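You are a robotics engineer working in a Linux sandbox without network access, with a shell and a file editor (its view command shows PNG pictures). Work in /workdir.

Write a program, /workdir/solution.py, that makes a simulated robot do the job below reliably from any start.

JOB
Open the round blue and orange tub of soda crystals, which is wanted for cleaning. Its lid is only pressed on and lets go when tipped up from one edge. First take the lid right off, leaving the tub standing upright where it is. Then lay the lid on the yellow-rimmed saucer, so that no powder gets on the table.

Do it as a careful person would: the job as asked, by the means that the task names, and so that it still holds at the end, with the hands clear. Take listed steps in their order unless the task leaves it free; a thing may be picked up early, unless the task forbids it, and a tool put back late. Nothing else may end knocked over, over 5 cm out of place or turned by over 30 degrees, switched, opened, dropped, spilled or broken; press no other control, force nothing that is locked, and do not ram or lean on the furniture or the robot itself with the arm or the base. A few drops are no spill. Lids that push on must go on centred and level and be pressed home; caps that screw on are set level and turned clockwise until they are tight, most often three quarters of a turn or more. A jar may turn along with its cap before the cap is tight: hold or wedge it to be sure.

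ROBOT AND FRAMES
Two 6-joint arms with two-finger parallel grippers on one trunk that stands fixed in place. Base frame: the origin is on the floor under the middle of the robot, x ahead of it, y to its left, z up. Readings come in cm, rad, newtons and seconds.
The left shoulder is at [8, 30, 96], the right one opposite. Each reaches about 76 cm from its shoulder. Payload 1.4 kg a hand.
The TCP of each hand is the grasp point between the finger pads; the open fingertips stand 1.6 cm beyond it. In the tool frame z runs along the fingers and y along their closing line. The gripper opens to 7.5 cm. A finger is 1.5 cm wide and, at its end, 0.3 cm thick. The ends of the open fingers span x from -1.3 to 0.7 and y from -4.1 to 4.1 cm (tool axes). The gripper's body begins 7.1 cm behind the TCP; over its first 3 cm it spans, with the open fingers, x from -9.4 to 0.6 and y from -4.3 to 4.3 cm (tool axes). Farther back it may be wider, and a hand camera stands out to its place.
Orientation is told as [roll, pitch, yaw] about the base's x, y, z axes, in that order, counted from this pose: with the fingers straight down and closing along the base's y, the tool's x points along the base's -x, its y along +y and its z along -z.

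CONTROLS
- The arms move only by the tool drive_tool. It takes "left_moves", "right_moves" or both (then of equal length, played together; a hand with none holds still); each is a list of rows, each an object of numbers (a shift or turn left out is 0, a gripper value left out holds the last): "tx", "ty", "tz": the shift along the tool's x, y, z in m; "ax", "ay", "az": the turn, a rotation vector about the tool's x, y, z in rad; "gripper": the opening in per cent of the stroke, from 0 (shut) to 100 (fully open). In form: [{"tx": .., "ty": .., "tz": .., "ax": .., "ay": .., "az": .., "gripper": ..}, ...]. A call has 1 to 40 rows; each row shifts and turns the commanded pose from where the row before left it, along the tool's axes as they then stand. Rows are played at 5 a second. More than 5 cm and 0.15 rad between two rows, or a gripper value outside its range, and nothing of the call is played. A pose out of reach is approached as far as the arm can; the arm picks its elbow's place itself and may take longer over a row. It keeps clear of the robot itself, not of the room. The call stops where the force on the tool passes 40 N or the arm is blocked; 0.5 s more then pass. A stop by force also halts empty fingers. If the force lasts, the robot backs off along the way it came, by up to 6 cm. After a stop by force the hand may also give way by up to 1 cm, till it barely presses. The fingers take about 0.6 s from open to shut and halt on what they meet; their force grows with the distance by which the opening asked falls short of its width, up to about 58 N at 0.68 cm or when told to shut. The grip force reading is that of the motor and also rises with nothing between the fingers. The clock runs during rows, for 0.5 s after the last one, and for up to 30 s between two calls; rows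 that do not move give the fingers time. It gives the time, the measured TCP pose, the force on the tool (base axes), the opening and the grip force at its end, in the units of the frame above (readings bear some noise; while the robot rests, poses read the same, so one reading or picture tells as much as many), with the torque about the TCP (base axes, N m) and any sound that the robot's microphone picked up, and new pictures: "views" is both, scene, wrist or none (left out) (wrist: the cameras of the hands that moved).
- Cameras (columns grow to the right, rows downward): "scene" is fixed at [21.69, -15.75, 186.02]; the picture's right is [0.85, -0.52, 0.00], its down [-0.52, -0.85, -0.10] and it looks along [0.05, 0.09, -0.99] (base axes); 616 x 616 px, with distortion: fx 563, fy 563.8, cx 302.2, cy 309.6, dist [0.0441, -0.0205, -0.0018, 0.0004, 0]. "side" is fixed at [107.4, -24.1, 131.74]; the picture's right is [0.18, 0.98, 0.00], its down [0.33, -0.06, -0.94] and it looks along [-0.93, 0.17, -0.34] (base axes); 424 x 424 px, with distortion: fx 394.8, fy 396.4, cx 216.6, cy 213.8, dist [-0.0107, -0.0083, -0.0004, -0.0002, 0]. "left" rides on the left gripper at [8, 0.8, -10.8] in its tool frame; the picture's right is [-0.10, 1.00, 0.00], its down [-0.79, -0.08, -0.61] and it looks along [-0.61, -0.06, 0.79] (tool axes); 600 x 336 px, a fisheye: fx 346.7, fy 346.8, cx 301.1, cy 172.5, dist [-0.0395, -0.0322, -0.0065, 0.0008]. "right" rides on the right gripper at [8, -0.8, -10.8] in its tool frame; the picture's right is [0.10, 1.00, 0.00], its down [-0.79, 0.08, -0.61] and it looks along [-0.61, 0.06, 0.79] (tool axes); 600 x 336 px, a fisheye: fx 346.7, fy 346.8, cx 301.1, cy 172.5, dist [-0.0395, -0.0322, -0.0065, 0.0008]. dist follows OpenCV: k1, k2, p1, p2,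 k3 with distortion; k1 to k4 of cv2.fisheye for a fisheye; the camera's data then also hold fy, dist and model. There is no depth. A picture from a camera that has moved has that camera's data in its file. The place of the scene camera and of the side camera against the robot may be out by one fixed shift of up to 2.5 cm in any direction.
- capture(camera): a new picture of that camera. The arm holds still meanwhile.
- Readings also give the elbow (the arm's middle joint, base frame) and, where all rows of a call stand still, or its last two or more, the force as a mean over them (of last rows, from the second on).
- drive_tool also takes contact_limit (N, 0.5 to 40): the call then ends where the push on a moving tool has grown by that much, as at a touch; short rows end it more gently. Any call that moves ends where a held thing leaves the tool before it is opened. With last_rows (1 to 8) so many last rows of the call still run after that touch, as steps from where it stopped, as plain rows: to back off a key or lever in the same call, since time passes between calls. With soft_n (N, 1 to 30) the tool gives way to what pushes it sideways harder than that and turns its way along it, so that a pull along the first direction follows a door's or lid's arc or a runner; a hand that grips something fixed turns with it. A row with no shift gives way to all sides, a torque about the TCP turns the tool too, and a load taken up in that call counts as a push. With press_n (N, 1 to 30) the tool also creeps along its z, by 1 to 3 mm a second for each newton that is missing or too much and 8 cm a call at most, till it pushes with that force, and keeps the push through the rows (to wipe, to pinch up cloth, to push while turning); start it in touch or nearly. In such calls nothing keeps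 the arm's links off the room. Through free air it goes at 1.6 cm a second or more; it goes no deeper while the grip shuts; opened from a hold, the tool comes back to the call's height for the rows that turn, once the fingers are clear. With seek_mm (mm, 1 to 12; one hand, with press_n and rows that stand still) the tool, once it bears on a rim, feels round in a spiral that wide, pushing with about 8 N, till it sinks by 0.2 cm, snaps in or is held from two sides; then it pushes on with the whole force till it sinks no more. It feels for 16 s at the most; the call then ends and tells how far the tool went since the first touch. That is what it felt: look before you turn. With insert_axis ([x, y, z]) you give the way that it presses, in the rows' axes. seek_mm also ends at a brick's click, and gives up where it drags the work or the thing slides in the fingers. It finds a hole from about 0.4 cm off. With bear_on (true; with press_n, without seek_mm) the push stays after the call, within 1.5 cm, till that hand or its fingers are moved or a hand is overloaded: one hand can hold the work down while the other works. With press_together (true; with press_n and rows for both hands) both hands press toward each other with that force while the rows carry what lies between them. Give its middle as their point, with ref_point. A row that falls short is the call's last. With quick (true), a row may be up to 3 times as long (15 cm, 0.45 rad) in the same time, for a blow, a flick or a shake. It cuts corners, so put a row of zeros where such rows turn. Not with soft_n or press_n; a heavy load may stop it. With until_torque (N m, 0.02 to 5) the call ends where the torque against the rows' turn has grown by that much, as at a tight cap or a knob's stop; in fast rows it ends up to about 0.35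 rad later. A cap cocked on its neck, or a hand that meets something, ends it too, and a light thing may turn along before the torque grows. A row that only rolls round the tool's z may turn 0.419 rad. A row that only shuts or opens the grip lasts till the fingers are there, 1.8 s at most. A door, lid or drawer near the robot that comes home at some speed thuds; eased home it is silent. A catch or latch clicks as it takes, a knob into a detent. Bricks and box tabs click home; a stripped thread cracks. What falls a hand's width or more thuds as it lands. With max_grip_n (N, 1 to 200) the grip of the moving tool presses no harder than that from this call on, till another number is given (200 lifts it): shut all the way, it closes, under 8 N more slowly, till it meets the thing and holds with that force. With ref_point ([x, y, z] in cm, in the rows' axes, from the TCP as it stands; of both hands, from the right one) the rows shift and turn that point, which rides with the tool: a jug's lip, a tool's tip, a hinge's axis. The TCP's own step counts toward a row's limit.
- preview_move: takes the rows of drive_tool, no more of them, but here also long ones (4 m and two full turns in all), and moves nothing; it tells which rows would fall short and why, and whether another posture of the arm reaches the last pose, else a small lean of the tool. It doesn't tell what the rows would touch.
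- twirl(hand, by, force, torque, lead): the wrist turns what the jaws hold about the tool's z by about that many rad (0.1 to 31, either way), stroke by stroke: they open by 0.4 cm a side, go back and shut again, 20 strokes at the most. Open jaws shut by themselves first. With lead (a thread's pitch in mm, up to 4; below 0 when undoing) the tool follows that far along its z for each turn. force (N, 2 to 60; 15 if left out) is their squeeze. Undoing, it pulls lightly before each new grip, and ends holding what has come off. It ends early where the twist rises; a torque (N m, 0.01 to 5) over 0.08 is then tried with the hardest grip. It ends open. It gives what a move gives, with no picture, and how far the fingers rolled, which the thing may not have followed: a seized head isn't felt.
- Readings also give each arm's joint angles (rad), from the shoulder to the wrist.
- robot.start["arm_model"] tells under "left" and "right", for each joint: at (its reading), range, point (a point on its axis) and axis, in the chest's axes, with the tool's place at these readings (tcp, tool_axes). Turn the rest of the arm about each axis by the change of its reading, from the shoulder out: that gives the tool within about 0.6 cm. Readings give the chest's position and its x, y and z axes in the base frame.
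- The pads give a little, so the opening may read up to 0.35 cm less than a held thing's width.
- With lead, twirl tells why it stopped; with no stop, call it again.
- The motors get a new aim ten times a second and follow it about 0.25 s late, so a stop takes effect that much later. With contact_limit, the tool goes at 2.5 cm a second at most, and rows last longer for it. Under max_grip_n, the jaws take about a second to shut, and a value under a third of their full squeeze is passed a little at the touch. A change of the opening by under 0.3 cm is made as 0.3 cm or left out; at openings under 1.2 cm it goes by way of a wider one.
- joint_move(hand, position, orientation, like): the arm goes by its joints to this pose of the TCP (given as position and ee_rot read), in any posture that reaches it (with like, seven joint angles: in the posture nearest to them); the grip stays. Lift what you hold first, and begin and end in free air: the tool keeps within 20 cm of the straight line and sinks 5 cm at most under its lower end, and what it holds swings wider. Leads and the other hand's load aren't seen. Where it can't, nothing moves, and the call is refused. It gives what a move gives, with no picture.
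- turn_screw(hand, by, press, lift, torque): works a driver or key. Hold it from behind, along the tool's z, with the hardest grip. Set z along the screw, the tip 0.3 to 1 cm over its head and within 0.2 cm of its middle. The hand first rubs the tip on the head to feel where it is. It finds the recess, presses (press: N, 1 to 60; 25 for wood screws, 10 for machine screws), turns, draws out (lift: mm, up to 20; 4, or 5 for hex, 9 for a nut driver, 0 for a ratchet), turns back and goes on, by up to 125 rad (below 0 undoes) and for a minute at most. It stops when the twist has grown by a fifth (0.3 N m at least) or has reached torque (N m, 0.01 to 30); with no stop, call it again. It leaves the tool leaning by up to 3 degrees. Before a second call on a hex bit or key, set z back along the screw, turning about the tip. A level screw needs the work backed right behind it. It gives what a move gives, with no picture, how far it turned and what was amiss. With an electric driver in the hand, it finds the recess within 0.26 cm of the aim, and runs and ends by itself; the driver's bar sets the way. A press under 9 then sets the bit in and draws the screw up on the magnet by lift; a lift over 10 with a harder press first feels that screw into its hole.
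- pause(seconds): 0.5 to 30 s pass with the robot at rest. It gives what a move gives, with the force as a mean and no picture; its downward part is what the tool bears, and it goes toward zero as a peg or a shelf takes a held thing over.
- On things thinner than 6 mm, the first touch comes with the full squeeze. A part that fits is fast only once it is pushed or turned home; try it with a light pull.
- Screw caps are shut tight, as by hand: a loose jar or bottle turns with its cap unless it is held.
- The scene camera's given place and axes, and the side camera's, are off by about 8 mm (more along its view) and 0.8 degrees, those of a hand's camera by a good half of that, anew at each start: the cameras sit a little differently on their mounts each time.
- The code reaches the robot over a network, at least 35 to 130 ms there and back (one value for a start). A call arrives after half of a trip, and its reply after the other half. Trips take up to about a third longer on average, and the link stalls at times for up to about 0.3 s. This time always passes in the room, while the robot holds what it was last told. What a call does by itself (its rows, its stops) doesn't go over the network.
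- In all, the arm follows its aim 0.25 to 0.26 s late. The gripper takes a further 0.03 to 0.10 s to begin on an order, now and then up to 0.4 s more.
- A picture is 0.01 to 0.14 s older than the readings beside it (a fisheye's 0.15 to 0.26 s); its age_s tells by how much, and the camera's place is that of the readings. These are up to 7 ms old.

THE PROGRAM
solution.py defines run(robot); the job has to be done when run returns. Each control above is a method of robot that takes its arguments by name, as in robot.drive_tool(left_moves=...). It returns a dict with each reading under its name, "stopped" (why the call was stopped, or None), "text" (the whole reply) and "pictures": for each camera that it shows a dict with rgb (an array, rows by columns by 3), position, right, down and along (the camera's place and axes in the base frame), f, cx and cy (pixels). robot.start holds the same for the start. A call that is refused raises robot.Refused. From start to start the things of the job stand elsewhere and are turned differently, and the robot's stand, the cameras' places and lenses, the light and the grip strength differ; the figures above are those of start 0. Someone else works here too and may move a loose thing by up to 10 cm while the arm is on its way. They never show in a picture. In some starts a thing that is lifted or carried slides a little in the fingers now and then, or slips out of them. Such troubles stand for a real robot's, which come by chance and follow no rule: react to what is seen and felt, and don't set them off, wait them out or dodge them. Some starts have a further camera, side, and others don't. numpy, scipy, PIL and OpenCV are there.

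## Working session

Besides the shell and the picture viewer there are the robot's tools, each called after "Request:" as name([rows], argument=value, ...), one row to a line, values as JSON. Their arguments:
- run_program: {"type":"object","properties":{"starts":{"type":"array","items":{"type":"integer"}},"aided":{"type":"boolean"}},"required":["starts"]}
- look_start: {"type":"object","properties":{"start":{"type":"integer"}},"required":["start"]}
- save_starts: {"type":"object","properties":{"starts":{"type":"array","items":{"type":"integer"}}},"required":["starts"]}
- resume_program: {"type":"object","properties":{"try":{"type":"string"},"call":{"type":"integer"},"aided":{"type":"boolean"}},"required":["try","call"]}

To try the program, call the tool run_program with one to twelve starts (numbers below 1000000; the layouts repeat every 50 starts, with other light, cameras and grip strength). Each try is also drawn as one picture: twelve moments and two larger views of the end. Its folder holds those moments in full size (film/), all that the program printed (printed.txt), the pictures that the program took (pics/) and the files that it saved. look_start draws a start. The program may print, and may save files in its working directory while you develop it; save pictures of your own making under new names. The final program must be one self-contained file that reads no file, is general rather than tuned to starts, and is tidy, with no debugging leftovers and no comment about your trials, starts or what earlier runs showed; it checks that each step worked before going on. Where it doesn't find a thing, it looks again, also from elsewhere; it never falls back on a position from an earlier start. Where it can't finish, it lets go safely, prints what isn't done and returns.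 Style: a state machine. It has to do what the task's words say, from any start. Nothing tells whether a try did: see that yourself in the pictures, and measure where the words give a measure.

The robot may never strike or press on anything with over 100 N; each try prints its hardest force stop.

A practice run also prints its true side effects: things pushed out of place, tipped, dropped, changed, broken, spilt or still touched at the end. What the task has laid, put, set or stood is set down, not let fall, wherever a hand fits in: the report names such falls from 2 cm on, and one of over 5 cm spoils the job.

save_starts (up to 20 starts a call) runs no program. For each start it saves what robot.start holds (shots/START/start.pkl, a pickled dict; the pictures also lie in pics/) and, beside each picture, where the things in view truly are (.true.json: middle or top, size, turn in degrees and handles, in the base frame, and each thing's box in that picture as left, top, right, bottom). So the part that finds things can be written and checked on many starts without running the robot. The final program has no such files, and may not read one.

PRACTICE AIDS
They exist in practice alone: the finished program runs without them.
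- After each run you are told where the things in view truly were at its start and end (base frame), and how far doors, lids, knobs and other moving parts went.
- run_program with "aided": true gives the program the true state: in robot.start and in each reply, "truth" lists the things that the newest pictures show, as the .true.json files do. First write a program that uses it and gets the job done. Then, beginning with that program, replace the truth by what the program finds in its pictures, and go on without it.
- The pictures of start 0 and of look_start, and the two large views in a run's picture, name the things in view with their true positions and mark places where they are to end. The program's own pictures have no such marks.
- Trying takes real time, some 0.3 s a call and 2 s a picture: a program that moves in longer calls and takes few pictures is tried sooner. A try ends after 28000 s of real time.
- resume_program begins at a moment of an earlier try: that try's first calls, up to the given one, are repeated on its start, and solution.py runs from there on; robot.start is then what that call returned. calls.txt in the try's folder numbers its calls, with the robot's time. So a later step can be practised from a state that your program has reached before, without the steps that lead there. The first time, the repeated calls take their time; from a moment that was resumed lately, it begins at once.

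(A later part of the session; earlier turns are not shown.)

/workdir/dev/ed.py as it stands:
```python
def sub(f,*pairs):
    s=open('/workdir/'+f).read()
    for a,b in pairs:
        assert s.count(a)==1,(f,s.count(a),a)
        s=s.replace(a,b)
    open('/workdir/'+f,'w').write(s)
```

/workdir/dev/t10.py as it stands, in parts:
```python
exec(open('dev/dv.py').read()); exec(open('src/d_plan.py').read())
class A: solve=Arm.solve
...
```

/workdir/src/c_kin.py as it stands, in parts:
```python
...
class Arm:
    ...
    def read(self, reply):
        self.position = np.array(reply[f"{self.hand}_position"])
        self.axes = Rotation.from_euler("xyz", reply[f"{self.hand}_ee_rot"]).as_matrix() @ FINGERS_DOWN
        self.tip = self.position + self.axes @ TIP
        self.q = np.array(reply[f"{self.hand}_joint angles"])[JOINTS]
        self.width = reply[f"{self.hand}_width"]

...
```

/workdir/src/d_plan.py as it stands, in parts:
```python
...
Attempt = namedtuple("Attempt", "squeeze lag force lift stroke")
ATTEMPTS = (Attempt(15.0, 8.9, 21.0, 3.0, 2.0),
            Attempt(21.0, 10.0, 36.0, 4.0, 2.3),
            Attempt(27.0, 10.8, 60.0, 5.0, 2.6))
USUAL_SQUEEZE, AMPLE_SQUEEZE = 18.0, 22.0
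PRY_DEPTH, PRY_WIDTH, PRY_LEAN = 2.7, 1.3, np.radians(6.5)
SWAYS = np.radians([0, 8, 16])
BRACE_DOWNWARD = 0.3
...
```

```bash
cd /workdir && cat src/b_vis.py
```

```text
# ---------------------------------------------------------------- seeing

class Picture:
    """A picture with its camera model; `hidden` marks pixels covered by the own fingers."""

    def __init__(self, data):
        self.rgb = np.asarray(data["rgb"], np.float32)
        self.position = np.array(data["position"], float)
        self.axes = np.array([data["right"], data["down"], data["along"]], float)
        self.focal = np.array([data["f"], data.get("fy", data["f"])])
        self.centre = np.array([data["cx"], data["cy"]])
        self.dist = np.r_[data.get("dist", []), np.zeros(5)]
        self.fisheye = data.get("model") == "fisheye"
        self.darkest = self.rgb.min(2)
        self.hidden = np.zeros(self.darkest.shape, np.uint8)
        self.channels = {}

    def project(self, points):
        x, y, z = np.moveaxis((np.asarray(points) - self.position) @ self.axes.T, -1, 0)
        d = self.dist
        if self.fisheye:
            r = np.hypot(x, y) + 1e-9
            t = np.minimum(np.arctan2(r, z), 1.2)
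            k = t * np.polyval([d[3], d[2], d[1], d[0], 1.0], t * t) / r
            u, v = x * k, y * k
        else:
            x, y = (np.clip(a / np.maximum(z, 1e-3), -1.2, 1.2) for a in (x, y))
            r2 = x * x + y * y
            k = np.polyval([d[4], d[1], d[0], 1.0], r2)
            u = x * k + 2 * d[2] * x * y + d[3] * (r2 + 2 * x * x)
            v = y * k + d[2] * (r2 + 2 * y * y) + 2 * d[3] * x * y
        return np.stack([u, v], -1) * self.focal + self.centre

    def shows(self, pixels):
        height, width = self.hidden.shape
        inside = np.all((pixels > 2) & (pixels < [width - 3, height - 3]), axis=-1)
        return inside & (sample(self.hidden, pixels, 0) == 0)

    def channel(self, weights):
        if weights not in self.channels:
            self.channels[weights] = cv2.GaussianBlur(self.rgb @ np.float32(weights), (0, 0), 0.7)
        return self.channels[weights]

    def hide(self, points):
        hull = cv2.convexHull(np.int32(self.project(points)))
        cv2.fillConvexPoly(self.hidden, hull, 1)
        cv2.polylines(self.hidden, [hull], True, 1, 7)


YELLOW, RED, GREEN, REDDISH = (0, 1, -1), (1, 0, 0), (0, 1, 0), (1.5, -1, -0.5)


def sample(image, pixels, order=1):
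    return map_coordinates(image, [pixels[..., 1], pixels[..., 0]], order=order, mode="nearest")


@dataclass
class Disc:
    """A bright disc with a yellowish rim, as it appears on a level plane."""
    centre: np.ndarray
    radius: float
    score: float
    band: float  # how far the rim's colour reaches inward: high on the lid, nil on the saucer
    eye: np.ndarray

    def placed(self, radius):
        """Where its middle is if it really has this radius."""
        return self.eye + (self.centre - self.eye) * radius / self.radius

    def at_height(self, height):
        """Where its middle is if it really lies at this height."""
        return self.placed(self.radius * (height - self.eye[2]) / (self.centre[2] - self.eye[2]))


def find_discs(picture, height, cell=0.25):
    """The discs in a picture, best first, from a plan view of the plane at this height."""
    xs, ys = np.arange(15, 105, cell), np.arange(-60, 60, cell)
    grid = np.stack(np.meshgrid(xs, ys, [height]), -1)[:, :, 0]
    pixels = picture.project(grid)
    seen = picture.shows(pixels).astype(np.float32)
    green, yellow = (sample(picture.channel(c), pixels) for c in (GREEN, YELLOW))
    darkest = sample(cv2.GaussianBlur(picture.darkest, (0, 0), 1.5), pixels)
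    white = np.percentile(darkest[seen > 0], 99.7) if seen.any() else 255.0
    bright = np.clip((darkest - 0.72 * white) / (0.18 * white + 1), 0, 1) * seen
    gy, gx = np.gradient(green)
    soft = seen / (np.hypot(gx, gy) + 3)
    ridge = np.clip((yellow - cv2.GaussianBlur(yellow, (0, 0), 4)) / 8, -1, 1) * seen
    size = int(8.5 / cell)
    ox, oy = np.meshgrid(*[np.arange(-size, size + 1) * cell] * 2)
    rho = np.hypot(ox, oy) + 1e-6

    def spread(image, kernel, total):
        return cv2.filter2D(np.float32(image), -1, np.float32(kernel / total.sum()),
                            borderType=cv2.BORDER_CONSTANT)

    radii = np.arange(5.0, 8.0, 0.125)
    middle = spread(bright, rho < 3.8, rho < 3.8)
    scores = []
    for radius in radii:
        ring, rim = (np.exp(-((rho - r) / cell) ** 2) for r in (radius, radius - 0.25))
        edge = -spread(gx * soft, ring * ox / rho, ring) - spread(gy * soft, ring * oy / rho, ring)
        scores.append((edge + 0.6 * spread(ridge, rim, rim)) * (0.3 + 0.7 * middle))
    scores = np.array(scores)
    best, discs = scores.max(0), []
    while best.max() > 0.5 and len(discs) < 4:
        row, col = np.unravel_index(best.argmax(), best.shape)
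        centre, radius = grid[row, col], radii[scores[:, row, col].argmax()]
        rings = centre + spokes(UP, 48) * radius * np.array([0.4, 0.6, 0.89, 0.92])[:, None, None]
        tint = np.median(sample(picture.channel(YELLOW), picture.project(rings)), axis=1)
        discs.append(Disc(centre, radius, best.max(), tint[2:].mean() - tint[:2].mean(),
                          picture.position))
        best[np.linalg.norm(grid - centre, axis=-1) < 8] = 0
    return discs


# Steps of colour round a centre: the colour, a radius with more of it and one with less.
LID_MARKS = ((YELLOW, 5.35, 4.62), (YELLOW, 3.9, 4.62))
SAUCER_MARKS = ((YELLOW, 6.85, 7.5), (YELLOW, 6.85, 6.3), (GREEN, 6.7, 7.5))


def find_marks(picture, marks, guess, normal, span):
    """The place level with a guess where such marks show best, and how well, from 0 to 1."""
    line = np.arange(-span, span + 0.01, 0.2)
    places = guess + lattice(line, line, [0])
    steps = []
    for colour, *radii in marks:
        more, less = (picture.project(places[:, None] + r * spokes(normal, 36)) for r in radii)
        step = sample(picture.channel(colour), more) - sample(picture.channel(colour), less)
        steps.append(step / (np.abs(step) + 10) * picture.shows(more) * picture.shows(less))
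    scores = np.mean(steps, axis=(0, 2))
    return places[scores.argmax()], scores.max()


def find_lid(picture, guess, normal, span):
    """Where a fixed camera shows the lid's printed ring, level with a guess, or None."""
    lid, score = find_marks(picture, LID_MARKS, guess, normal, span)
    return lid if score > 0.42 else None


def lid_stray(picture, saucer, height, normal=UP):
    """How far from the saucer's middle the lid shows, being at this height over it, or None."""
    lid = find_lid(picture, saucer + height * UP, normal, FAR)
    if lid is None:
        return None
    picture.hide(lid + (LID_RADIUS - 0.3) * spokes(normal, 24) - 0.3 * UP)
    saucer, score = find_marks(picture, SAUCER_MARKS, lid - height * UP, UP, 6.0)
    return level(lid - saucer) if score > 0.2 else None


@dataclass
class Fit:
    """A round thing: the middle of its top, its axis, and how much of its outline was found."""
    top: np.ndarray
    normal: np.ndarray
    found: int
    share: float


def circle_edge(centre, radius, normal, keep, inward, colour):
    """An outline: points, tangents, the way to the side with more of `colour`, and the colour."""
    rays = spokes(normal, len(keep))
    inner = inward[0] * -rays + inward[1] * normal
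    return centre + radius * rays, np.cross(normal, rays), inner, keep, colour


def upright_edges(eye, top, normal, depths, radii, colour, sign):
    """The two sides of a standing round body as seen from `eye`."""
    away = eye - top - normal * ((eye - top) @ normal)
    cosine = np.clip(radii / np.linalg.norm(away), 0, 0.99)[:, None]
    across = np.cross(normal, unit(away))
    edges = []
    for side in (1, -1):
        rays = cosine * unit(away) + side * np.sqrt(1 - cosine ** 2) * across
        points = top - np.outer(depths, normal) + radii[:, None] * rays
        edges.append((points, np.tile(normal, (len(depths), 1)), -sign * rays,
                      np.ones(len(depths), bool), colour))
    return edges


def lid_outline(eye, top, normal):
    facing, above = spokes(normal, 90) @ (eye - top), (eye - top) @ normal
    near, far = facing > LID_RADIUS + 1, facing < LID_RADIUS - 1
    upper = far & (above > 1.2) | near & (above < 0.2)
    depths, ring = np.linspace(0.2, 0.7, 4), top - RING_DEPTH * normal
    ring_shows = np.full(90, above > max(4, 0.27 * facing.max()))
    return [circle_edge(top - LID_HEIGHT * normal, LID_RADIUS, normal, near, (0, 1), YELLOW),
            circle_edge(top, LID_RADIUS, normal, upper, (0, -1), YELLOW),
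            circle_edge(ring, RING_OUTER, normal, ring_shows, (-1, 0), YELLOW),
            circle_edge(ring, RING_INNER, normal, ring_shows, (1, 0), YELLOW),
            *upright_edges(eye, top, normal, depths, np.full(4, LID_RADIUS), YELLOW, 1)]


def body_outline(eye, top, normal):
    facing, above = spokes(normal, 90) @ (eye - top), (eye - top) @ normal
    near = facing > LID_RADIUS + 1.5
    depths = np.linspace(2.2 + 0.08 * max(above, 0), 9.8, 22)
    return [circle_edge(top - LABEL_TOP * normal, wall_radius(LABEL_TOP), normal,
                        near & (above < 0.45 * facing - 3), (0, 1), RED),
            circle_edge(top - LABEL_BOTTOM * normal, wall_radius(LABEL_BOTTOM), normal, near,
                        (0, -1), RED),
            *upright_edges(eye, top, normal, depths, wall_radius(depths), REDDISH, -1)]


def saucer_outline(eye, top, normal):
    return [circle_edge(top, SAUCER_RADIUS, normal, np.ones(90, bool), (1, 0), GREEN)]


def contrast(picture, outline, top, normal, shifts):
    """How well the picture's colours agree with an outline, for each of its shifts."""
    total = np.zeros(len(shifts))
    for points, _, inward, keep, colour in outline(picture.position, top, normal):
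        if keep.any():
            some = np.flatnonzero(keep)[::keep.sum() // 12 + 1]
            inner, outer = (picture.project(points[some] + side * inward[some] + shifts[:, None])
                            for side in (0.35, -0.35))
            step = sample(picture.channel(colour), inner, 0) - sample(picture.channel(colour), outer, 0)
            agreement = np.tanh(step / 40) * (picture.shows(inner) & picture.shows(outer))
            total += agreement.mean(1) * keep.sum() ** 0.25
    return total


def candidates(picture, outline, top, normal, span):
    """The few places within `span` of a guess where an outline suits the picture best."""
    along = unit(top - picture.position)
    across = np.arange(-span, span + 0.01, 0.4)
    shifts = lattice(across, across, across[1::3]) @ np.vstack([spokes(along, 4)[:2], along])
    shifts = shifts[np.abs(shifts[:, 2]) < 4.5]
    scores = contrast(picture, outline, top, normal, shifts)
    for _ in range(4):
        shift = shifts[scores.argmax()]
        scores[np.linalg.norm(shifts - shift, axis=1) < 2] = -np.inf
        yield top + shift


def fit_outline(picture, outline, top, normal=UP, reach=(14, 8, 4, 3), slack=1.0, lean=0.06):
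    """Pull a model's outline on to the picture's edges, searching `reach` pixels per round."""
    tilts = spokes(normal, 4)[:2]
    state = np.r_[top, 0.0, 0.0]

    def edges(x):
        return outline(picture.position, x[:3], unit(normal + x[3:] @ tilts))

    for span in reach:
        steps = np.arange(-span - 1.5, span + 1.51, 0.5)
        normals, hits, usable, visible = [], [], [], 0
        for points, tangents, inward, keep, colour in edges(state):
            pixels = picture.project(points)
            along = unit(picture.project(points + 0.02 * tangents) - pixels + 1e-9)
            out = along[:, ::-1] * [1, -1]
            inner = picture.project(points + 0.02 * inward) - pixels
            out *= np.where((out * inner).sum(1) > 0, -1, 1)[:, None]
            profile = sample(picture.channel(colour), pixels[:, None] + out[:, None] * steps[:, None])
            drop, offsets = profile[:, :-4] - profile[:, 4:], steps[2:-2]
            at = (drop * (1 - 0.4 * np.abs(offsets) / span))[:, 1:-1].argmax(1) + 1
            before, peak, after = (drop[np.arange(len(at)), at + k] for k in (-1, 0, 1))
            fine = np.clip(0.25 * (before - after) / np.minimum(before - 2 * peak + after, -1e-6),
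                           -0.5, 0.5)
            hit = pixels + out * (offsets[at] + fine)[:, None]
            keep = keep & picture.shows(pixels)
            glare = (peak <= 10) & (sample(picture.darkest, pixels) > 230)
            visible += keep @ np.where(glare, 0.3, 1.0)
            normals.append(out)
            hits.append(hit)
            usable.append(keep & picture.shows(hit) & (peak > 10))
        usable = np.concatenate(usable)
        if usable.sum() < 15:
            return Fit(state[:3], normal, 0, 0.0)
        normals, hits = np.vstack(normals)[usable], np.vstack(hits)[usable]

        def misfit(x):
            points = np.vstack([edge[0] for edge in edges(x)])[usable]
            return np.r_[((picture.project(points) - hits) * normals).sum(1),
                         (x[:3] - top) / slack, x[3:] / lean]

        result = least_squares(misfit, state, loss="cauchy", f_scale=max(0.7, span / 4),
                               x_scale=[1, 1, 1, 0.1, 0.1], max_nfev=12)
        state = result.x
    found = int((np.abs(result.fun[:-5]) < 1.5).sum())
    return Fit(state[:3], unit(normal + state[3:] @ tilts), found, found / visible)


def search(picture, outline, top, normal, span):
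    """The best fit of an outline within `span` of a guess, or None."""
    fits = [fit_outline(picture, outline, top, normal)] if span <= NEAR else []
    places = candidates(picture, outline, top, normal, span)
    while len(fits) < 4 and not any(fit.share > 0.8 and fit.found > 30 for fit in fits):
        fits.append(fit_outline(picture, outline, next(places), normal))
    best = max(fits, key=lambda fit: fit.share * fit.found)
    expected = np.linalg.norm(best.top - top) < 1.2 and best.normal @ normal > np.cos(0.06)
    return best if best.found > 30 and best.share > (0.45 if expected else 0.65) else None


class Seating:
    """How the lid lies on the tub: its shift from its seat, and its axis less the tub's."""

    def __init__(self, shift=(0, 0, 0), slope=(0, 0, 0)):
        self.shift, self.slope = np.array(shift, float), np.array(slope, float)

    def overhang(self, ahead):
        """How far it is shifted toward a hand that comes this way."""
        return -self.shift @ ahead

    def outline(self, eye, top, normal):
        return (lid_outline(eye, top, unit(normal + self.slope))
                + body_outline(eye, top - self.shift, normal))


def seating(picture, top, normal, span):
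    """How a loose lid lies; it is taken to sit square unless the picture speaks against that."""
    lid = search(picture, lid_outline, top, normal, span)
    if lid is None:
        raise Setback("the lid is not on the tub")
    if fit_outline(picture, Seating().outline, lid.top, lid.normal).share < 0.8:
        body = search(picture, body_outline, lid.top, normal, 3.5)
        if body and abs((lid.top - body.top) @ normal) < 1.2:
            return Seating(lid.top - body.top, lid.normal - body.normal)
    return Seating()


def lid_rise(picture, body):
    """How far the skirt on the camera's side stands above its seat on this tub; nan if unseen."""
    rays = spokes(body.normal, 120)
    rays = rays[rays @ (picture.position - body.top) > LID_RADIUS + 3]
    rises = np.arange(-0.4, 3.0, 0.04)
    skirt = body.top + LID_RADIUS * rays[:, None] + np.outer(rises - LID_HEIGHT, body.normal)
    pixels = picture.project(skirt)
    yellow = sample(picture.channel(YELLOW), pixels)
    yellow *= np.minimum.accumulate(picture.shows(pixels), axis=1)
    peak = yellow.max(1)
    strong = peak > max(25, 0.5 * peak.max())
    lowest = (yellow > 0.55 * peak[:, None]).argmax(1)
    return np.median(rises[lowest[strong]]) if strong.sum() > 4 else np.nan


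def body_shift(picture, top, normal, way):
    """How far the tub's body has moved along this way from its given place."""
    grid = lattice(np.arange(-1.0, 4.0, 0.3), [-0.4, 0, 0.4], np.linspace(-0.5, 0.5, 5))
    shifts = grid @ [way, np.cross(UP, way), UP]
    return grid[contrast(picture, body_outline, top, normal, shifts).argmax(), 0]


def finger_match(picture, position, axes, width, shifts):
    """How well the fingers' outline lies on edges if the camera is shifted so (tool axes)."""
    steps = np.diff(FINGER, axis=0)
    counts = np.ceil(np.linalg.norm(steps, axis=1) * 1.5 + 1).astype(int)
    points = np.vstack([a + np.outer((np.arange(n) + 0.5) / n, step)
                        for a, step, n in zip(FINGER, steps, counts)]) + [0, width / 2, 0]
    points, tangents = (np.vstack([v, v * [1, -1, 1]]) @ axes.T
                        for v in (points, np.repeat(unit(steps), counts, axis=0)))
    points = points + position
    along = unit(picture.project(points + 0.02 * tangents) - picture.project(points))
    pixels = picture.project(points - (shifts @ axes.T)[:, None])
    edge = 0.0
    for colour in (RED, GREEN):
        gy, gx = np.gradient(cv2.GaussianBlur(np.sqrt(picture.channel(colour)), (0, 0), 0.8))
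        edge += np.abs(sample(gx, pixels) * along[:, 1] - sample(gy, pixels) * along[:, 0])
    return (edge / (edge + 0.6)).mean(1)
```

```bash
cd /workdir && cat dev/dbg.py dev/f_lad.py pl.sh pl2.sh dev/ed.py; ls dev runs | head -150
```

```text
# ------------------------------------------------ dev logging
import pickle, time
np.set_printoptions(precision=2, suppress=True, linewidth=200)
LAST = {}
_print = print; LOG = []
def print(*a):
    t = ' '.join(str(x) for x in a); LOG.append(t)
    if t.startswith(('Not done', '!')): _print(t[:150])
def _truth(r):
    t = r.get('truth')
    if not t: return ''
    if isinstance(t, dict): t = t.get('things', t)
    LAST.update({x['name']: x for x in t}); T = {x['name']: x for x in t}
    return ' '.join(f"{k[:4]}{T[k]['centre']}t{T[k]['tilt']}y{T[k]['yaw']:.0f}" for k in ('soda crystals tub', 'lid', 'saucer') if k in T).replace(', ', ',')
class Spy:
    def __init__(s, robot): s.r = robot; s.start = robot.start; s.Refused = robot.Refused; s.n = 0
    def __getattr__(s, k): return getattr(s.r, k)
    def capture(s, **kw):
        r = s.r.capture(**kw); s.n += 1; print(f'  #{s.n} cap', kw['camera'], _truth(r)); return r
    def joint_move(s, **kw):
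        s.n += 1; return s.r.joint_move(**kw)
    def drive_tool(s, **kw):
        r = s.r.drive_tool(**kw); s.n += 1; s.last = r; s.kw = kw
        snd = [l for l in r['text'].split('\n') if 'sound' in l.lower() or 'short' in l.lower()]
        if r['stopped'] or snd: print(f'  #{s.n} STOP', r['stopped'], snd)
        return r
JL = []
_drive = Arms.drive
def drive(s, paths, widths=None, **kw):
    before = {a: (a.aim.copy(), a.q.copy()) for a in paths}
    try: _drive(s, paths, widths, **kw)
    finally:
        for a in paths: JL.append(dict(n=s.robot.n, hand=a.hand, aim0=before[a][0], q0=before[a][1], aim=a.aim.copy(), q=a.q.copy(), path=np.array(paths[a]), F=s.robot.last[a.hand + '_wrist_force']))
        r = s.robot.last; o = f"  #{s.robot.n} t{r['time_s']:.0f}"
        for a in paths:
            p, R = a.kin.pose(a.aim)
            o += f" | {a.hand[0]} {a.tip} e{a.position - p} w{a.width:.2f} F{np.round(r[a.hand + '_wrist_force']).astype(int)} m{a.kin.margin(a.q):.2f}"
        print(o, _truth(r))
Arms.drive = drive
def _pack(p):
    if not hasattr(p, 'pk'): p.pk = {**{k: v for k, v in p.__dict__.items() if k not in ('rgb', 'hidden', 'channels', 'darkest')}, 'rgb': cv2.imencode('.png', p.rgb.astype(np.uint8))[1], 'hidden': cv2.imencode('.png', p.hidden)[1]}
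    return p.pk
_fit = fit_outline
FITS = []
def fit_outline(picture, outline, top, normal=UP, *aa, **kw):
    f = _fit(picture, outline, top, normal, *aa, **kw)
    print(f'     fit {outline.__name__[:-8] or 'tub'} {f.top} d{f.top - top} n{np.degrees(f.normal[:2])} {f.found} {f.share:.2f}')
    FITS.append(dict(n=ROBOT.n, outline=outline.__name__, seat=getattr(outline, '__self__', None) and (outline.__self__.shift, outline.__self__.slope), top=top, normal=normal, kw=kw, fit=(f.top, f.normal, f.found, f.share), pic=_pack(picture), truth=dict(LAST)))
    return f
def _wrap(cls, name):
    g = getattr(cls, name)
    def h(*a, **k):
        v = g(*a, **k); print('     ' + name, v); return v
    setattr(cls, name, h)
_wrap(Arm, 'locate'); _wrap(Job, 'lid_gap')
def push_of(arm):
    G = np.column_stack([arm.kin.give(arm.q, e) for e in np.eye(3)]); w = 1 / FRICTION_LAG
    return np.linalg.lstsq(G * w[:, None], (arm.aim - arm.q) * w, rcond=None)[0]
_clamp = Job.clamp
def clamp(s):
    v = _clamp(s); s.sq = s.squeeze; print('   SQUEEZE', s.sq, [(push_of(w.arm).round(0), round(float(w.arm.kin.strain(w.arm.q, w.arm.aim)), 2)) for w in s.ways]); return v
Job.clamp = clamp
_pry = Job.pry
SUM = []
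def pry(s):
    v = _pry(s); print('   POPPED', s.lid_loose, s.sq); SUM.append(f"Q{s.sq:.0f}{'+' if s.lid_loose else '-'}"); return v
Job.pry = pry
_pc = plan_clamp
def _desc(a): return f"{a.arm.hand} in {np.degrees(azimuth_of(a.ahead)):.0f} hd {np.degrees(azimuth_of(a.axes[:,2])):.0f} dip {-np.degrees(np.arcsin(a.axes[2,2])):.0f} s{a.axes[2,1]:.2f} off{a.arm.offset}"
def plan_clamp(arms, layout, *a):
    r = _pc(arms, layout, *a); print('   PLAN', layout.tub, layout.saucer, _desc(r[0]), '|', _desc(r[1]), [round(w.hardship(layout), 1) for w in r]); return r
_pp = plan_pinch
def plan_pinch(arms, layout, *a):
    r = _pp(arms, layout, *a); print('   PLAN', layout.tub, layout.saucer, _desc(r[0])); return r
_fd = find_discs
def find_discs(p, *a):
    r = _fd(p, *a); print('     discs', [(d.centre[:2].round(1), round(float(d.radius), 2), round(float(d.score), 2), round(float(d.band))) for d in r]); return r
_seating = seating
def seating(*a):
    v = _seating(*a); print('     seating', v.shift, np.degrees(v.slope)); return v
def _state(name):
    g = getattr(Job, name)
    def h(s):
        print(name)
        try: return g(s)
        except Setback as e: print('! ' + name + ':', str(e)[:60]); raise
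    setattr(Job, name, h)
def _states():
    for n in 'survey sight_tub clamp pry unclamp sight_lid pinch free draw regrip lift carry line_up lay release check finish recover bring_back put_back ease'.split():
        if hasattr(Job, n): _state(n)
def _result():
    if 'lid' not in LAST: return ''
    L, S = LAST['lid'], LAST['saucer']; return f"lid off {flat_distance(L['centre'], S['centre']):.1f} z{L['centre'][2]} t{L['tilt']} n{ROBOT.n}"
_run = run
def run(robot):
    global ROBOT
    _states(); ROBOT = Spy(robot); print(_truth(robot.start))
    try: _run(ROBOT)
    except Exception:
        import traceback; print('! ' + traceback.format_exc()[-140:]); LOG.append(traceback.format_exc())
    finally: print('!', *SUM, _result()); open('log.txt', 'w').write('\n'.join(LOG) + '\n'); pickle.dump(FITS, open('fits.pkl', 'wb')); pickle.dump(JL, open('joints.pkl', 'wb'))

_ls = lid_stray
def lid_stray(*a):
    v = _ls(*a); t = ''
    if 'lid' in LAST: t = (np.array(LAST['lid']['centre']) - LAST['saucer']['centre'])
    print('     stray', v, 'true', t); return v
_fm = find_marks
def find_marks(*a):
    v = _fm(*a); print('     marks', v[0], round(float(v[1]), 2)); return v

_bs = body_shift
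def body_shift(*a):
    v = _bs(*a); print('     body_shift', round(float(v), 2)); return v

import os,re
ATTEMPTS = tuple(Attempt(q, 10.8, 60.0, 3.0, 2.0) for q in (4.5, 6.0, 9.0, 12.0, 15.0, 18.0))
_m = re.search(r'start(\d+)', os.getcwd()); VARIANT = int(_m[1]) // 50 if _m else -1
SUM.append(f'var{VARIANT}')
PRY_DEPTH, PRY_WIDTH = 2.25, 0.4
PRY_LEAN = np.radians([6.5, 8.5, 10.5][VARIANT % 3])
def _end(s): s.lid_laid = True
Job.sight_lid = Job.recover = _end
#!/bin/sh
# pl.sh RUN_START [pattern] [width]: compact log, e.g. pl.sh 17_4
d=/workdir/runs/$(printf %03d ${1%_*})_start${1#*_}; f=$d/log.txt; [ -f $f ] || f=$d/printed.txt
if [ -n "$S" ]; then e='s/ soda\[[^]]*\]t[0-9]*y[-0-9]*//'; else e='s/ sauc\[[^]]*\]t[0-9]*y[-0-9]*//'; fi
sed -e "$e" -e 's/\(\.[0-9][0-9]\)[0-9]*/\1/g' -e 's/  */ /g' -e 's/\[ /[/g' -e 's/ \]/]/g' $f | grep -E "${2:-.}" | cut -c1-${3:-200}
#!/bin/sh
# pl2.sh RUN_START from to : compact part of a log
/workdir/pl.sh $1 . 300 | sed -n "/^$2/,/^$3/p" | grep -v -E "${4:-fit| cap}" | sed -e 's/ m0\.[0-9]*//g' -e 's/,94.0\]/]/' -e 's/np.float64//g' -e 's/soda/T/' -e 's/lid\[/L[/' | cut -c1-200
def sub(f,*pairs):
    s=open('/workdir/'+f).read()
    for a,b in pairs:
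        assert s.count(a)==1,(f,s.count(a),a)
        s=s.replace(a,b)
    open('/workdir/'+f,'w').write(s)
dev:
dbg.py
dv.py
e1.py
e2.py
e3.py
e4.py
e5.py
e6.py
e7.py
e8.py
e9.py
ed.py
f_cap.py
f_lad.py
lib.py
params.json
s21.py
show2.py
show3.py
stops.pkl
t1.py
t10.py
t11.py
t12.py
t13.py
t14.py
t15.py
t16.py
t17.py
t18.py
t19.py
t2.py
t20.py
t21.py
t22.py
t23.py
t24.py
t25.py
t26.py
t27.py
t28.py
t29.py
t3.py
t30.py
t31.py
t32.py
t33.py
t34.py
t35.py
t36.py
t37.py
t4.py
t40.py
t41.py
t42.py
t43.py
t44.py
t45.py
t46.py
t47.py
t48.py
t49.py
t5.py
t50.py
t51.py
t52.py
t53.py
t54.py
t55.py
t56.py
t57.py
t58.py
t59.py
t6.py
t60.py
t61.py
t62.py
t63.py
t64.py
t7.py
t8.py
t9.py
vis.py
x1.py
x2.py
x3.py
x4.py
x5.py
x6.py
x7.py

runs:
003_start7
004_start7
005_start7
006_start7
007_start7
008_start7
009_start7
010_start7
011_start7
012_start7
013_start7
014_start7
015_start7
016_start19
016_start7
017_start0
017_start1
017_start2
017_start3
017_start4
017_start5
018_start0
018_start5
018_start7
019_start19
019_start7
020_start14
020_start23
021_start16
021_start27
021_start29
022_start0
022_start2
022_start4
022_start7
023_start0
023_start7
024_start0
024_start29
025_start0
025_start2
025_start21
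025_start29
025_start4
025_start6
026_start1
026_start12
026_start2
026_start21
026_start29
026_start5
026_start6
026_start9
027_start2
028_start2
029_start1
029_start13
```

```bash
cd /workdir && cp -r src src_v7 && python3 - <<'E'
exec(open('/workdir/dev/ed.py').read())
sub('src/d_plan.py',
("""ATTEMPTS = (Attempt(15.0, 8.9, 21.0, 3.0, 2.0),
            Attempt(21.0, 10.0, 36.0, 4.0, 2.3),
            Attempt(27.0, 10.8, 60.0, 5.0, 2.6))
USUAL_SQUEEZE, AMPLE_SQUEEZE = 18.0, 22.0
PRY_DEPTH, PRY_WIDTH, PRY_LEAN = 2.7, 1.3, np.radians(6.5)
""","""ATTEMPTS = (Attempt(12.0, 8.9, 21.0, 3.0, 2.0),
            Attempt(16.5, 10.0, 36.0, 3.5, 2.3),
            Attempt(21.0, 10.8, 60.0, 4.0, 2.6))
USUAL_SQUEEZE, AMPLE_SQUEEZE = 14.0, 18.0
PRY_DEPTH, PRY_WIDTH, PRY_LEAN = 2.25, 0.4, np.radians(7)
"""))
E
./mk.sh dev/dbg.py; cat dev/t10.py | head -40; LEAN=0.03 timeout 500 python3 dev/t10.py 2>&1 | tail -40
```

```text
1466 solution.py
exec(open('dev/dv.py').read()); exec(open('src/d_plan.py').read())
class A: solve=Arm.solve
np.seterr(all="ignore")
def desc(a,lay):
    tip,R=a.pose(lay.tub); q=a.arm.kin.solve(tip-a.arm.lean@R@TIP,a.arm.lean@R); g=a.give(q)*18; c,r=a.arm.kin.balls(q)
    lo=(c[1:,2]-r[1:]).min()-88.6
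    ram=t.get('ramekin'); rm=np.maximum(np.hypot(*(c-ram)[:,:2].T)-4.2,c[:,2]-93.1)-r
    return f"{a.arm.hand[0]} p{np.degrees(azimuth_of(a.push+1e-3*a.ahead)):4.0f} h{np.degrees(azimuth_of(R[:,2])):4.0f} d{-np.degrees(np.arcsin(R[2,2])):3.0f} s{R[2,1]:4.1f} m{a.arm.kin.margin(q):.2f} Q{18/a.arm.kin.strain(q,q+g):.0f} c{a.hardship(lay):.1f} lo{lo:.1f} ram{rm.min():3.0f}"
ims=[]
for i in (map(int,sys.argv[1:]) if sys.argv[1:] else range(36)):
    s=pickle.load(open(f'shots/{i}/start.pkl','rb'))
    t={}
    for f in glob.glob(f'shots/{i}/pics/*.true.json'): t.update({x['name']:np.array(x['centre']) for x in json.load(open(f))['things']})
    t.setdefault('ramekin',np.array([200.,0,0]))
    arms=[]
    for h in HANDS:
        a=A(); a.hand=h; a.kin=Kinematics(s,h); a.offset=np.zeros(3); a.lean=turn([0,-float(os.environ.get('LEAN',0)),0]); arms.append(a)
    tub,sau=t['lid']+.5*UP,t['saucer']+UP
    lay=Layout(tub,sau,Seating()); t0=time.time()
    try:
        p,b=plan_clamp(arms,lay,[]); n,=plan_pinch(arms,lay,[]); c,l=plan_lay(n.arm,lay,np.sign(n.axes[2,1]))
        print(f'{i:2d}',lay.tub[:2].round(),desc(p,lay),'|',desc(b,lay),'|',desc(n,lay)[:1],desc(n,lay)[8:30],f'lay{np.degrees(l.azimuth):.0f} c{c:.1f} {time.time()-t0:.0f}s')
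    except Setback as e: print(i,lay.tub,e)

 0 [43. -1.] l p-100 h -70 d  2 s 1.0 m0.28 Q24 c0.1 lo4.4 ram 37 | r p  80 h  80 d 36 s 0.0 m0.53 Q22 c0.0 lo5.4 ram 22 | r h  60 d  2 s 1.0 m0.32 lay40 c3.6 4s
 1 [ 48. -18.] l p-100 h -80 d -4 s 1.0 m0.33 Q22 c0.1 lo3.6 ram 24 | r p  80 h  80 d 36 s 0.0 m0.39 Q22 c0.0 lo5.4 ram  3 | r h  45 d  2 s 1.0 m0.29 lay90 c0.2 2s
 2 [ 68. -23.] l p -85 h -65 d -4 s 1.0 m0.14 Q11 c2.7 lo3.5 ram124 | r p  95 h  57 d 32 s 0.0 m0.27 Q17 c0.4 lo4.4 ram132 | l h -68 d  2 s 1.0 m0.32 lay10 c0.2 1s
 3 [ 69. -21.] l p -85 h -65 d -4 s 1.0 m0.15 Q12 c2.1 lo3.5 ram122 | r p  95 h  57 d 32 s 0.0 m0.16 Q16 c0.9 lo4.4 ram130 | l h -68 d  2 s 1.0 m0.34 lay-40 c0.2 1s
 4 [ 36. -20.] l p-125 h -95 d -2 s 1.0 m0.34 Q21 c0.3 lo4.0 ram 24 | r p  55 h  55 d 36 s 0.0 m0.48 Q23 c0.0 lo5.2 ram 19 | l h -90 d  2 s-1.0 m0.41 lay-80 c0.2 2s
 5 [ 46. -22.] l p-115 h -85 d -6 s 1.0 m0.33 Q18 c0.0 lo2.5 ram 17 | r p  65 h  65 d 36 s 0.0 m0.41 Q22 c0.0 lo5.3 ram  9 | l h -82 d  2 s-1.0 m0.46 lay-50 c0.3 1s
 6 [68. 13.] r p  90 h  60 d -6 s-1.0 m0.60 Q15 c0.3 lo2.4 ram125 | l p -90 h -60 d 36 s 0.0 m0.18 Q17 c0.3 lo5.3 ram129 | r h   7 d  2 s-1.0 m0.48 lay20 c0.2 1s
 7 [ 51. -11.] l p-110 h -80 d -2 s 1.0 m0.37 Q19 c0.3 lo3.9 ram 33 | r p  70 h  70 d 36 s 0.0 m0.48 Q22 c0.0 lo5.3 ram 19 | r h  52 d  2 s-1.0 m0.27 lay10 c0.3 2s
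 8 [ 52. -18.] l p -95 h -65 d -6 s 1.0 m0.30 Q20 c0.1 lo2.5 ram138 | r p  85 h  75 d 36 s 0.0 m0.40 Q22 c0.0 lo5.4 ram143 | r h  38 d  2 s 1.0 m0.31 lay90 c0.2 1s
 9 [ 53. -12.] l p-110 h -80 d -2 s 1.0 m0.37 Q18 c0.0 lo3.9 ram 35 | r p  70 h  70 d 36 s 0.0 m0.47 Q22 c0.0 lo5.3 ram 18 | l h -75 d  2 s-1.0 m0.40 lay-70 c1.0 1s
10 [ 61. -14.] l p -90 h -70 d -4 s 1.0 m0.53 Q19 c0.1 lo3.5 ram 30 | r p  90 h  70 d 36 s 0.0 m0.45 Q21 c0.0 lo5.3 ram  9 | l h -75 d  2 s-1.0 m0.39 lay-70 c0.4 1s
11 [65. -3.] l p -95 h -65 d -6 s 1.0 m0.38 Q17 c0.4 lo2.2 ram127 | r p  85 h  65 d 36 s 0.0 m0.27 Q19 c0.0 lo5.3 ram131 | l h -68 d  2 s-1.0 m0.34 lay-40 c0.2 1s
12 [ 50. -17.] l p-100 h -80 d -4 s 1.0 m0.35 Q22 c0.1 lo3.6 ram 31 | r p  80 h  80 d 36 s 0.0 m0.39 Q22 c0.0 lo5.4 ram 14 | r h  45 d  2 s 1.0 m0.33 lay70 c0.3 1s
13 [ 52. -13.] l p-110 h -80 d -2 s 1.0 m0.39 Q19 c0.3 lo3.9 ram 25 | r p  70 h  70 d 36 s 0.0 m0.47 Q22 c0.0 lo5.3 ram 10 | r h  -7 d  2 s-1.0 m0.35 lay10 c0.3 2s
14 [60. -5.] l p-100 h -70 d -2 s 1.0 m0.40 Q18 c0.0 lo3.9 ram 32 | r p  80 h  70 d 36 s 0.0 m0.53 Q23 c0.0 lo5.3 ram 12 | r h  -7 d  2 s 1.0 m0.42 lay40 c0.3 1s
15 [ 52. -14.] l p -90 h -70 d -4 s 1.0 m0.31 Q23 c0.0 lo3.5 ram 25 | r p  90 h  80 d 36 s 0.0 m0.40 Q22 c0.0 lo5.4 ram 13 | r h  52 d  2 s-1.0 m0.29 lay20 c0.2 1s
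16 [ 51. -14.] l p-100 h -80 d -4 s 1.0 m0.33 Q22 c0.0 lo3.6 ram 32 | r p  80 h  80 d 36 s 0.0 m0.41 Q22 c0.0 lo5.4 ram 15 | l h -75 d  2 s-1.0 m0.44 lay-50 c0.3 1s
17 [61. -7.] l p -95 h -65 d -6 s-1.0 m0.31 Q21 c0.3 lo1.8 ram 32 | r p  85 h  75 d 36 s 0.0 m0.26 Q22 c0.0 lo5.4 ram  9 | r h -15 d  2 s 1.0 m0.39 lay80 c0.5 1s
18 [54. -5.] l p -95 h -65 d -6 s-1.0 m0.27 Q24 c0.4 lo1.8 ram136 | r p  85 h  85 d 36 s 0.0 m0.43 Q22 c0.0 lo5.4 ram139 | l h -68 d  2 s-1.0 m0.40 lay-30 c0.2 2s
19 [60. -8.] l p -95 h -65 d -6 s 1.0 m0.32 Q18 c0.0 lo2.3 ram131 | r p  85 h  75 d 36 s 0.0 m0.45 Q22 c0.0 lo5.4 ram134 | l h -68 d  2 s-1.0 m0.44 lay-30 c0.2 1s
20 [ 55. -17.] l p -95 h -75 d -7 s 1.0 m0.33 Q20 c0.1 lo2.1 ram 20 | r p  85 h  75 d 36 s 0.0 m0.41 Q22 c0.0 lo5.4 ram 10 | l h -75 d  2 s-1.0 m0.46 lay-40 c0.2 1s
21 [ 72. -11.] l p -95 h -65 d -2 s 1.0 m0.24 Q13 c0.7 lo3.9 ram 31 | r p  85 h  55 d 28 s 0.0 m0.14 Q16 c0.6 lo3.5 ram 16 | r h -23 d  2 s 1.0 m0.41 lay50 c0.2 1s
22 [ 46. -11.] l p-115 h -85 d -2 s 1.0 m0.31 Q21 c0.1 lo4.0 ram 28 | r p  65 h  65 d 36 s 0.0 m0.53 Q22 c0.0 lo5.3 ram 22 | l h -75 d  2 s-1.0 m0.43 lay-50 c0.2 2s
23 [56. -9.] l p-105 h -75 d -2 s 1.0 m0.40 Q18 c0.0 lo3.9 ram131 | r p  75 h  75 d 36 s 0.0 m0.46 Q22 c0.0 lo5.4 ram139 | r h  38 d  2 s 1.0 m0.35 lay40 c0.4 1s
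24 [ 38. -17.] l p-120 h -90 d -2 s 1.0 m0.29 Q22 c0.1 lo4.0 ram 29 | r p  60 h  60 d 36 s 0.0 m0.49 Q23 c0.0 lo5.3 ram 21 | l h -82 d  2 s-1.0 m0.47 lay-60 c0.3 2s
25 [60. -7.] l p -80 h -50 d -6 s 1.0 m0.24 Q21 c0.4 lo2.4 ram 29 | r p 100 h  70 d 36 s 0.0 m0.51 Q19 c0.0 lo5.3 ram  9 | l h -68 d  2 s-1.0 m0.42 lay-50 c0.2 1s
26 [ 63. -20.] l p -95 h -75 d -4 s 1.0 m0.51 Q16 c0.2 lo3.6 ram 17 | r p  85 h  65 d 36 s 0.0 m0.41 Q21 c0.0 lo5.3 ram  7 | r h -23 d  2 s-1.0 m0.38 lay10 c0.2 1s
27 [ 54. -11.] l p-110 h -80 d -6 s 1.0 m0.28 Q18 c0.1 lo2.2 ram131 | r p  70 h  70 d 36 s 0.0 m0.48 Q22 c0.0 lo5.3 ram141 | l h -75 d  2 s-1.0 m0.38 lay-40 c0.2 1s
28 [ 44. -16.] l p-115 h -85 d -2 s 1.0 m0.34 Q21 c0.3 lo4.0 ram 36 | r p  65 h  65 d 36 s 0.0 m0.48 Q22 c0.0 lo5.3 ram 25 | l h -82 d  2 s-1.0 m0.39 lay-70 c1.2 1s
29 [ 58. -20.] l p -90 h -70 d -7 s 1.0 m0.46 Q19 c0.0 lo2.2 ram 19 | r p  90 h  70 d 36 s 0.0 m0.41 Q22 c0.0 lo5.3 ram  8 | l h -82 d  2 s 1.0 m0.41 lay-30 c0.2 1s
30 [ 38. -20.] l p-110 h -80 d -2 s 1.0 m0.28 Q23 c0.2 lo3.9 ram 25 | r p  70 h  70 d 36 s 0.0 m0.40 Q23 c0.0 lo5.3 ram 14 | l h -90 d  2 s-1.0 m0.38 lay-70 c0.5 2s
31 [ 66. -12.] l p -90 h -70 d -4 s 1.0 m0.48 Q17 c0.2 lo3.5 ram 28 | r p  90 h  60 d 36 s 0.0 m0.37 Q18 c0.0 lo5.3 ram  7 | r h -15 d  2 s-1.0 m0.43 lay60 c0.2 1s
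32 [ 54. -13.] l p-110 h -80 d -6 s 1.0 m0.30 Q18 c0.1 lo2.2 ram 26 | r p  70 h  70 d 36 s 0.0 m0.46 Q22 c0.0 lo5.3 ram 15 | l h -75 d  2 s-1.0 m0.41 lay-30 c0.2 1s
33 [ 40. -12.] l p-120 h -90 d -2 s 1.0 m0.24 Q23 c0.5 lo4.0 ram 31 | r p  60 h  60 d 36 s 0.0 m0.58 Q23 c0.0 lo5.3 ram 18 | l h -82 d  2 s-1.0 m0.36 lay-70 c2.5 2s
34 [50.  5.] l p -90 h -60 d  2 s 1.0 m0.31 Q24 c0.1 lo4.3 ram 40 | r p  90 h  90 d 36 s 0.0 m0.48 Q22 c0.0 lo5.5 ram 19 | l h -52 d  2 s-1.0 m0.36 lay-50 c0.5 3s
35 [ 39. -16.] l p-120 h -90 d -2 s 1.0 m0.30 Q22 c0.0 lo4.0 ram 31 | r p  60 h  60 d 36 s 0.0 m0.50 Q22 c0.0 lo5.3 ram 19 | l h -82 d  2 s-1.0 m0.45 lay-60 c2.2 2s
```

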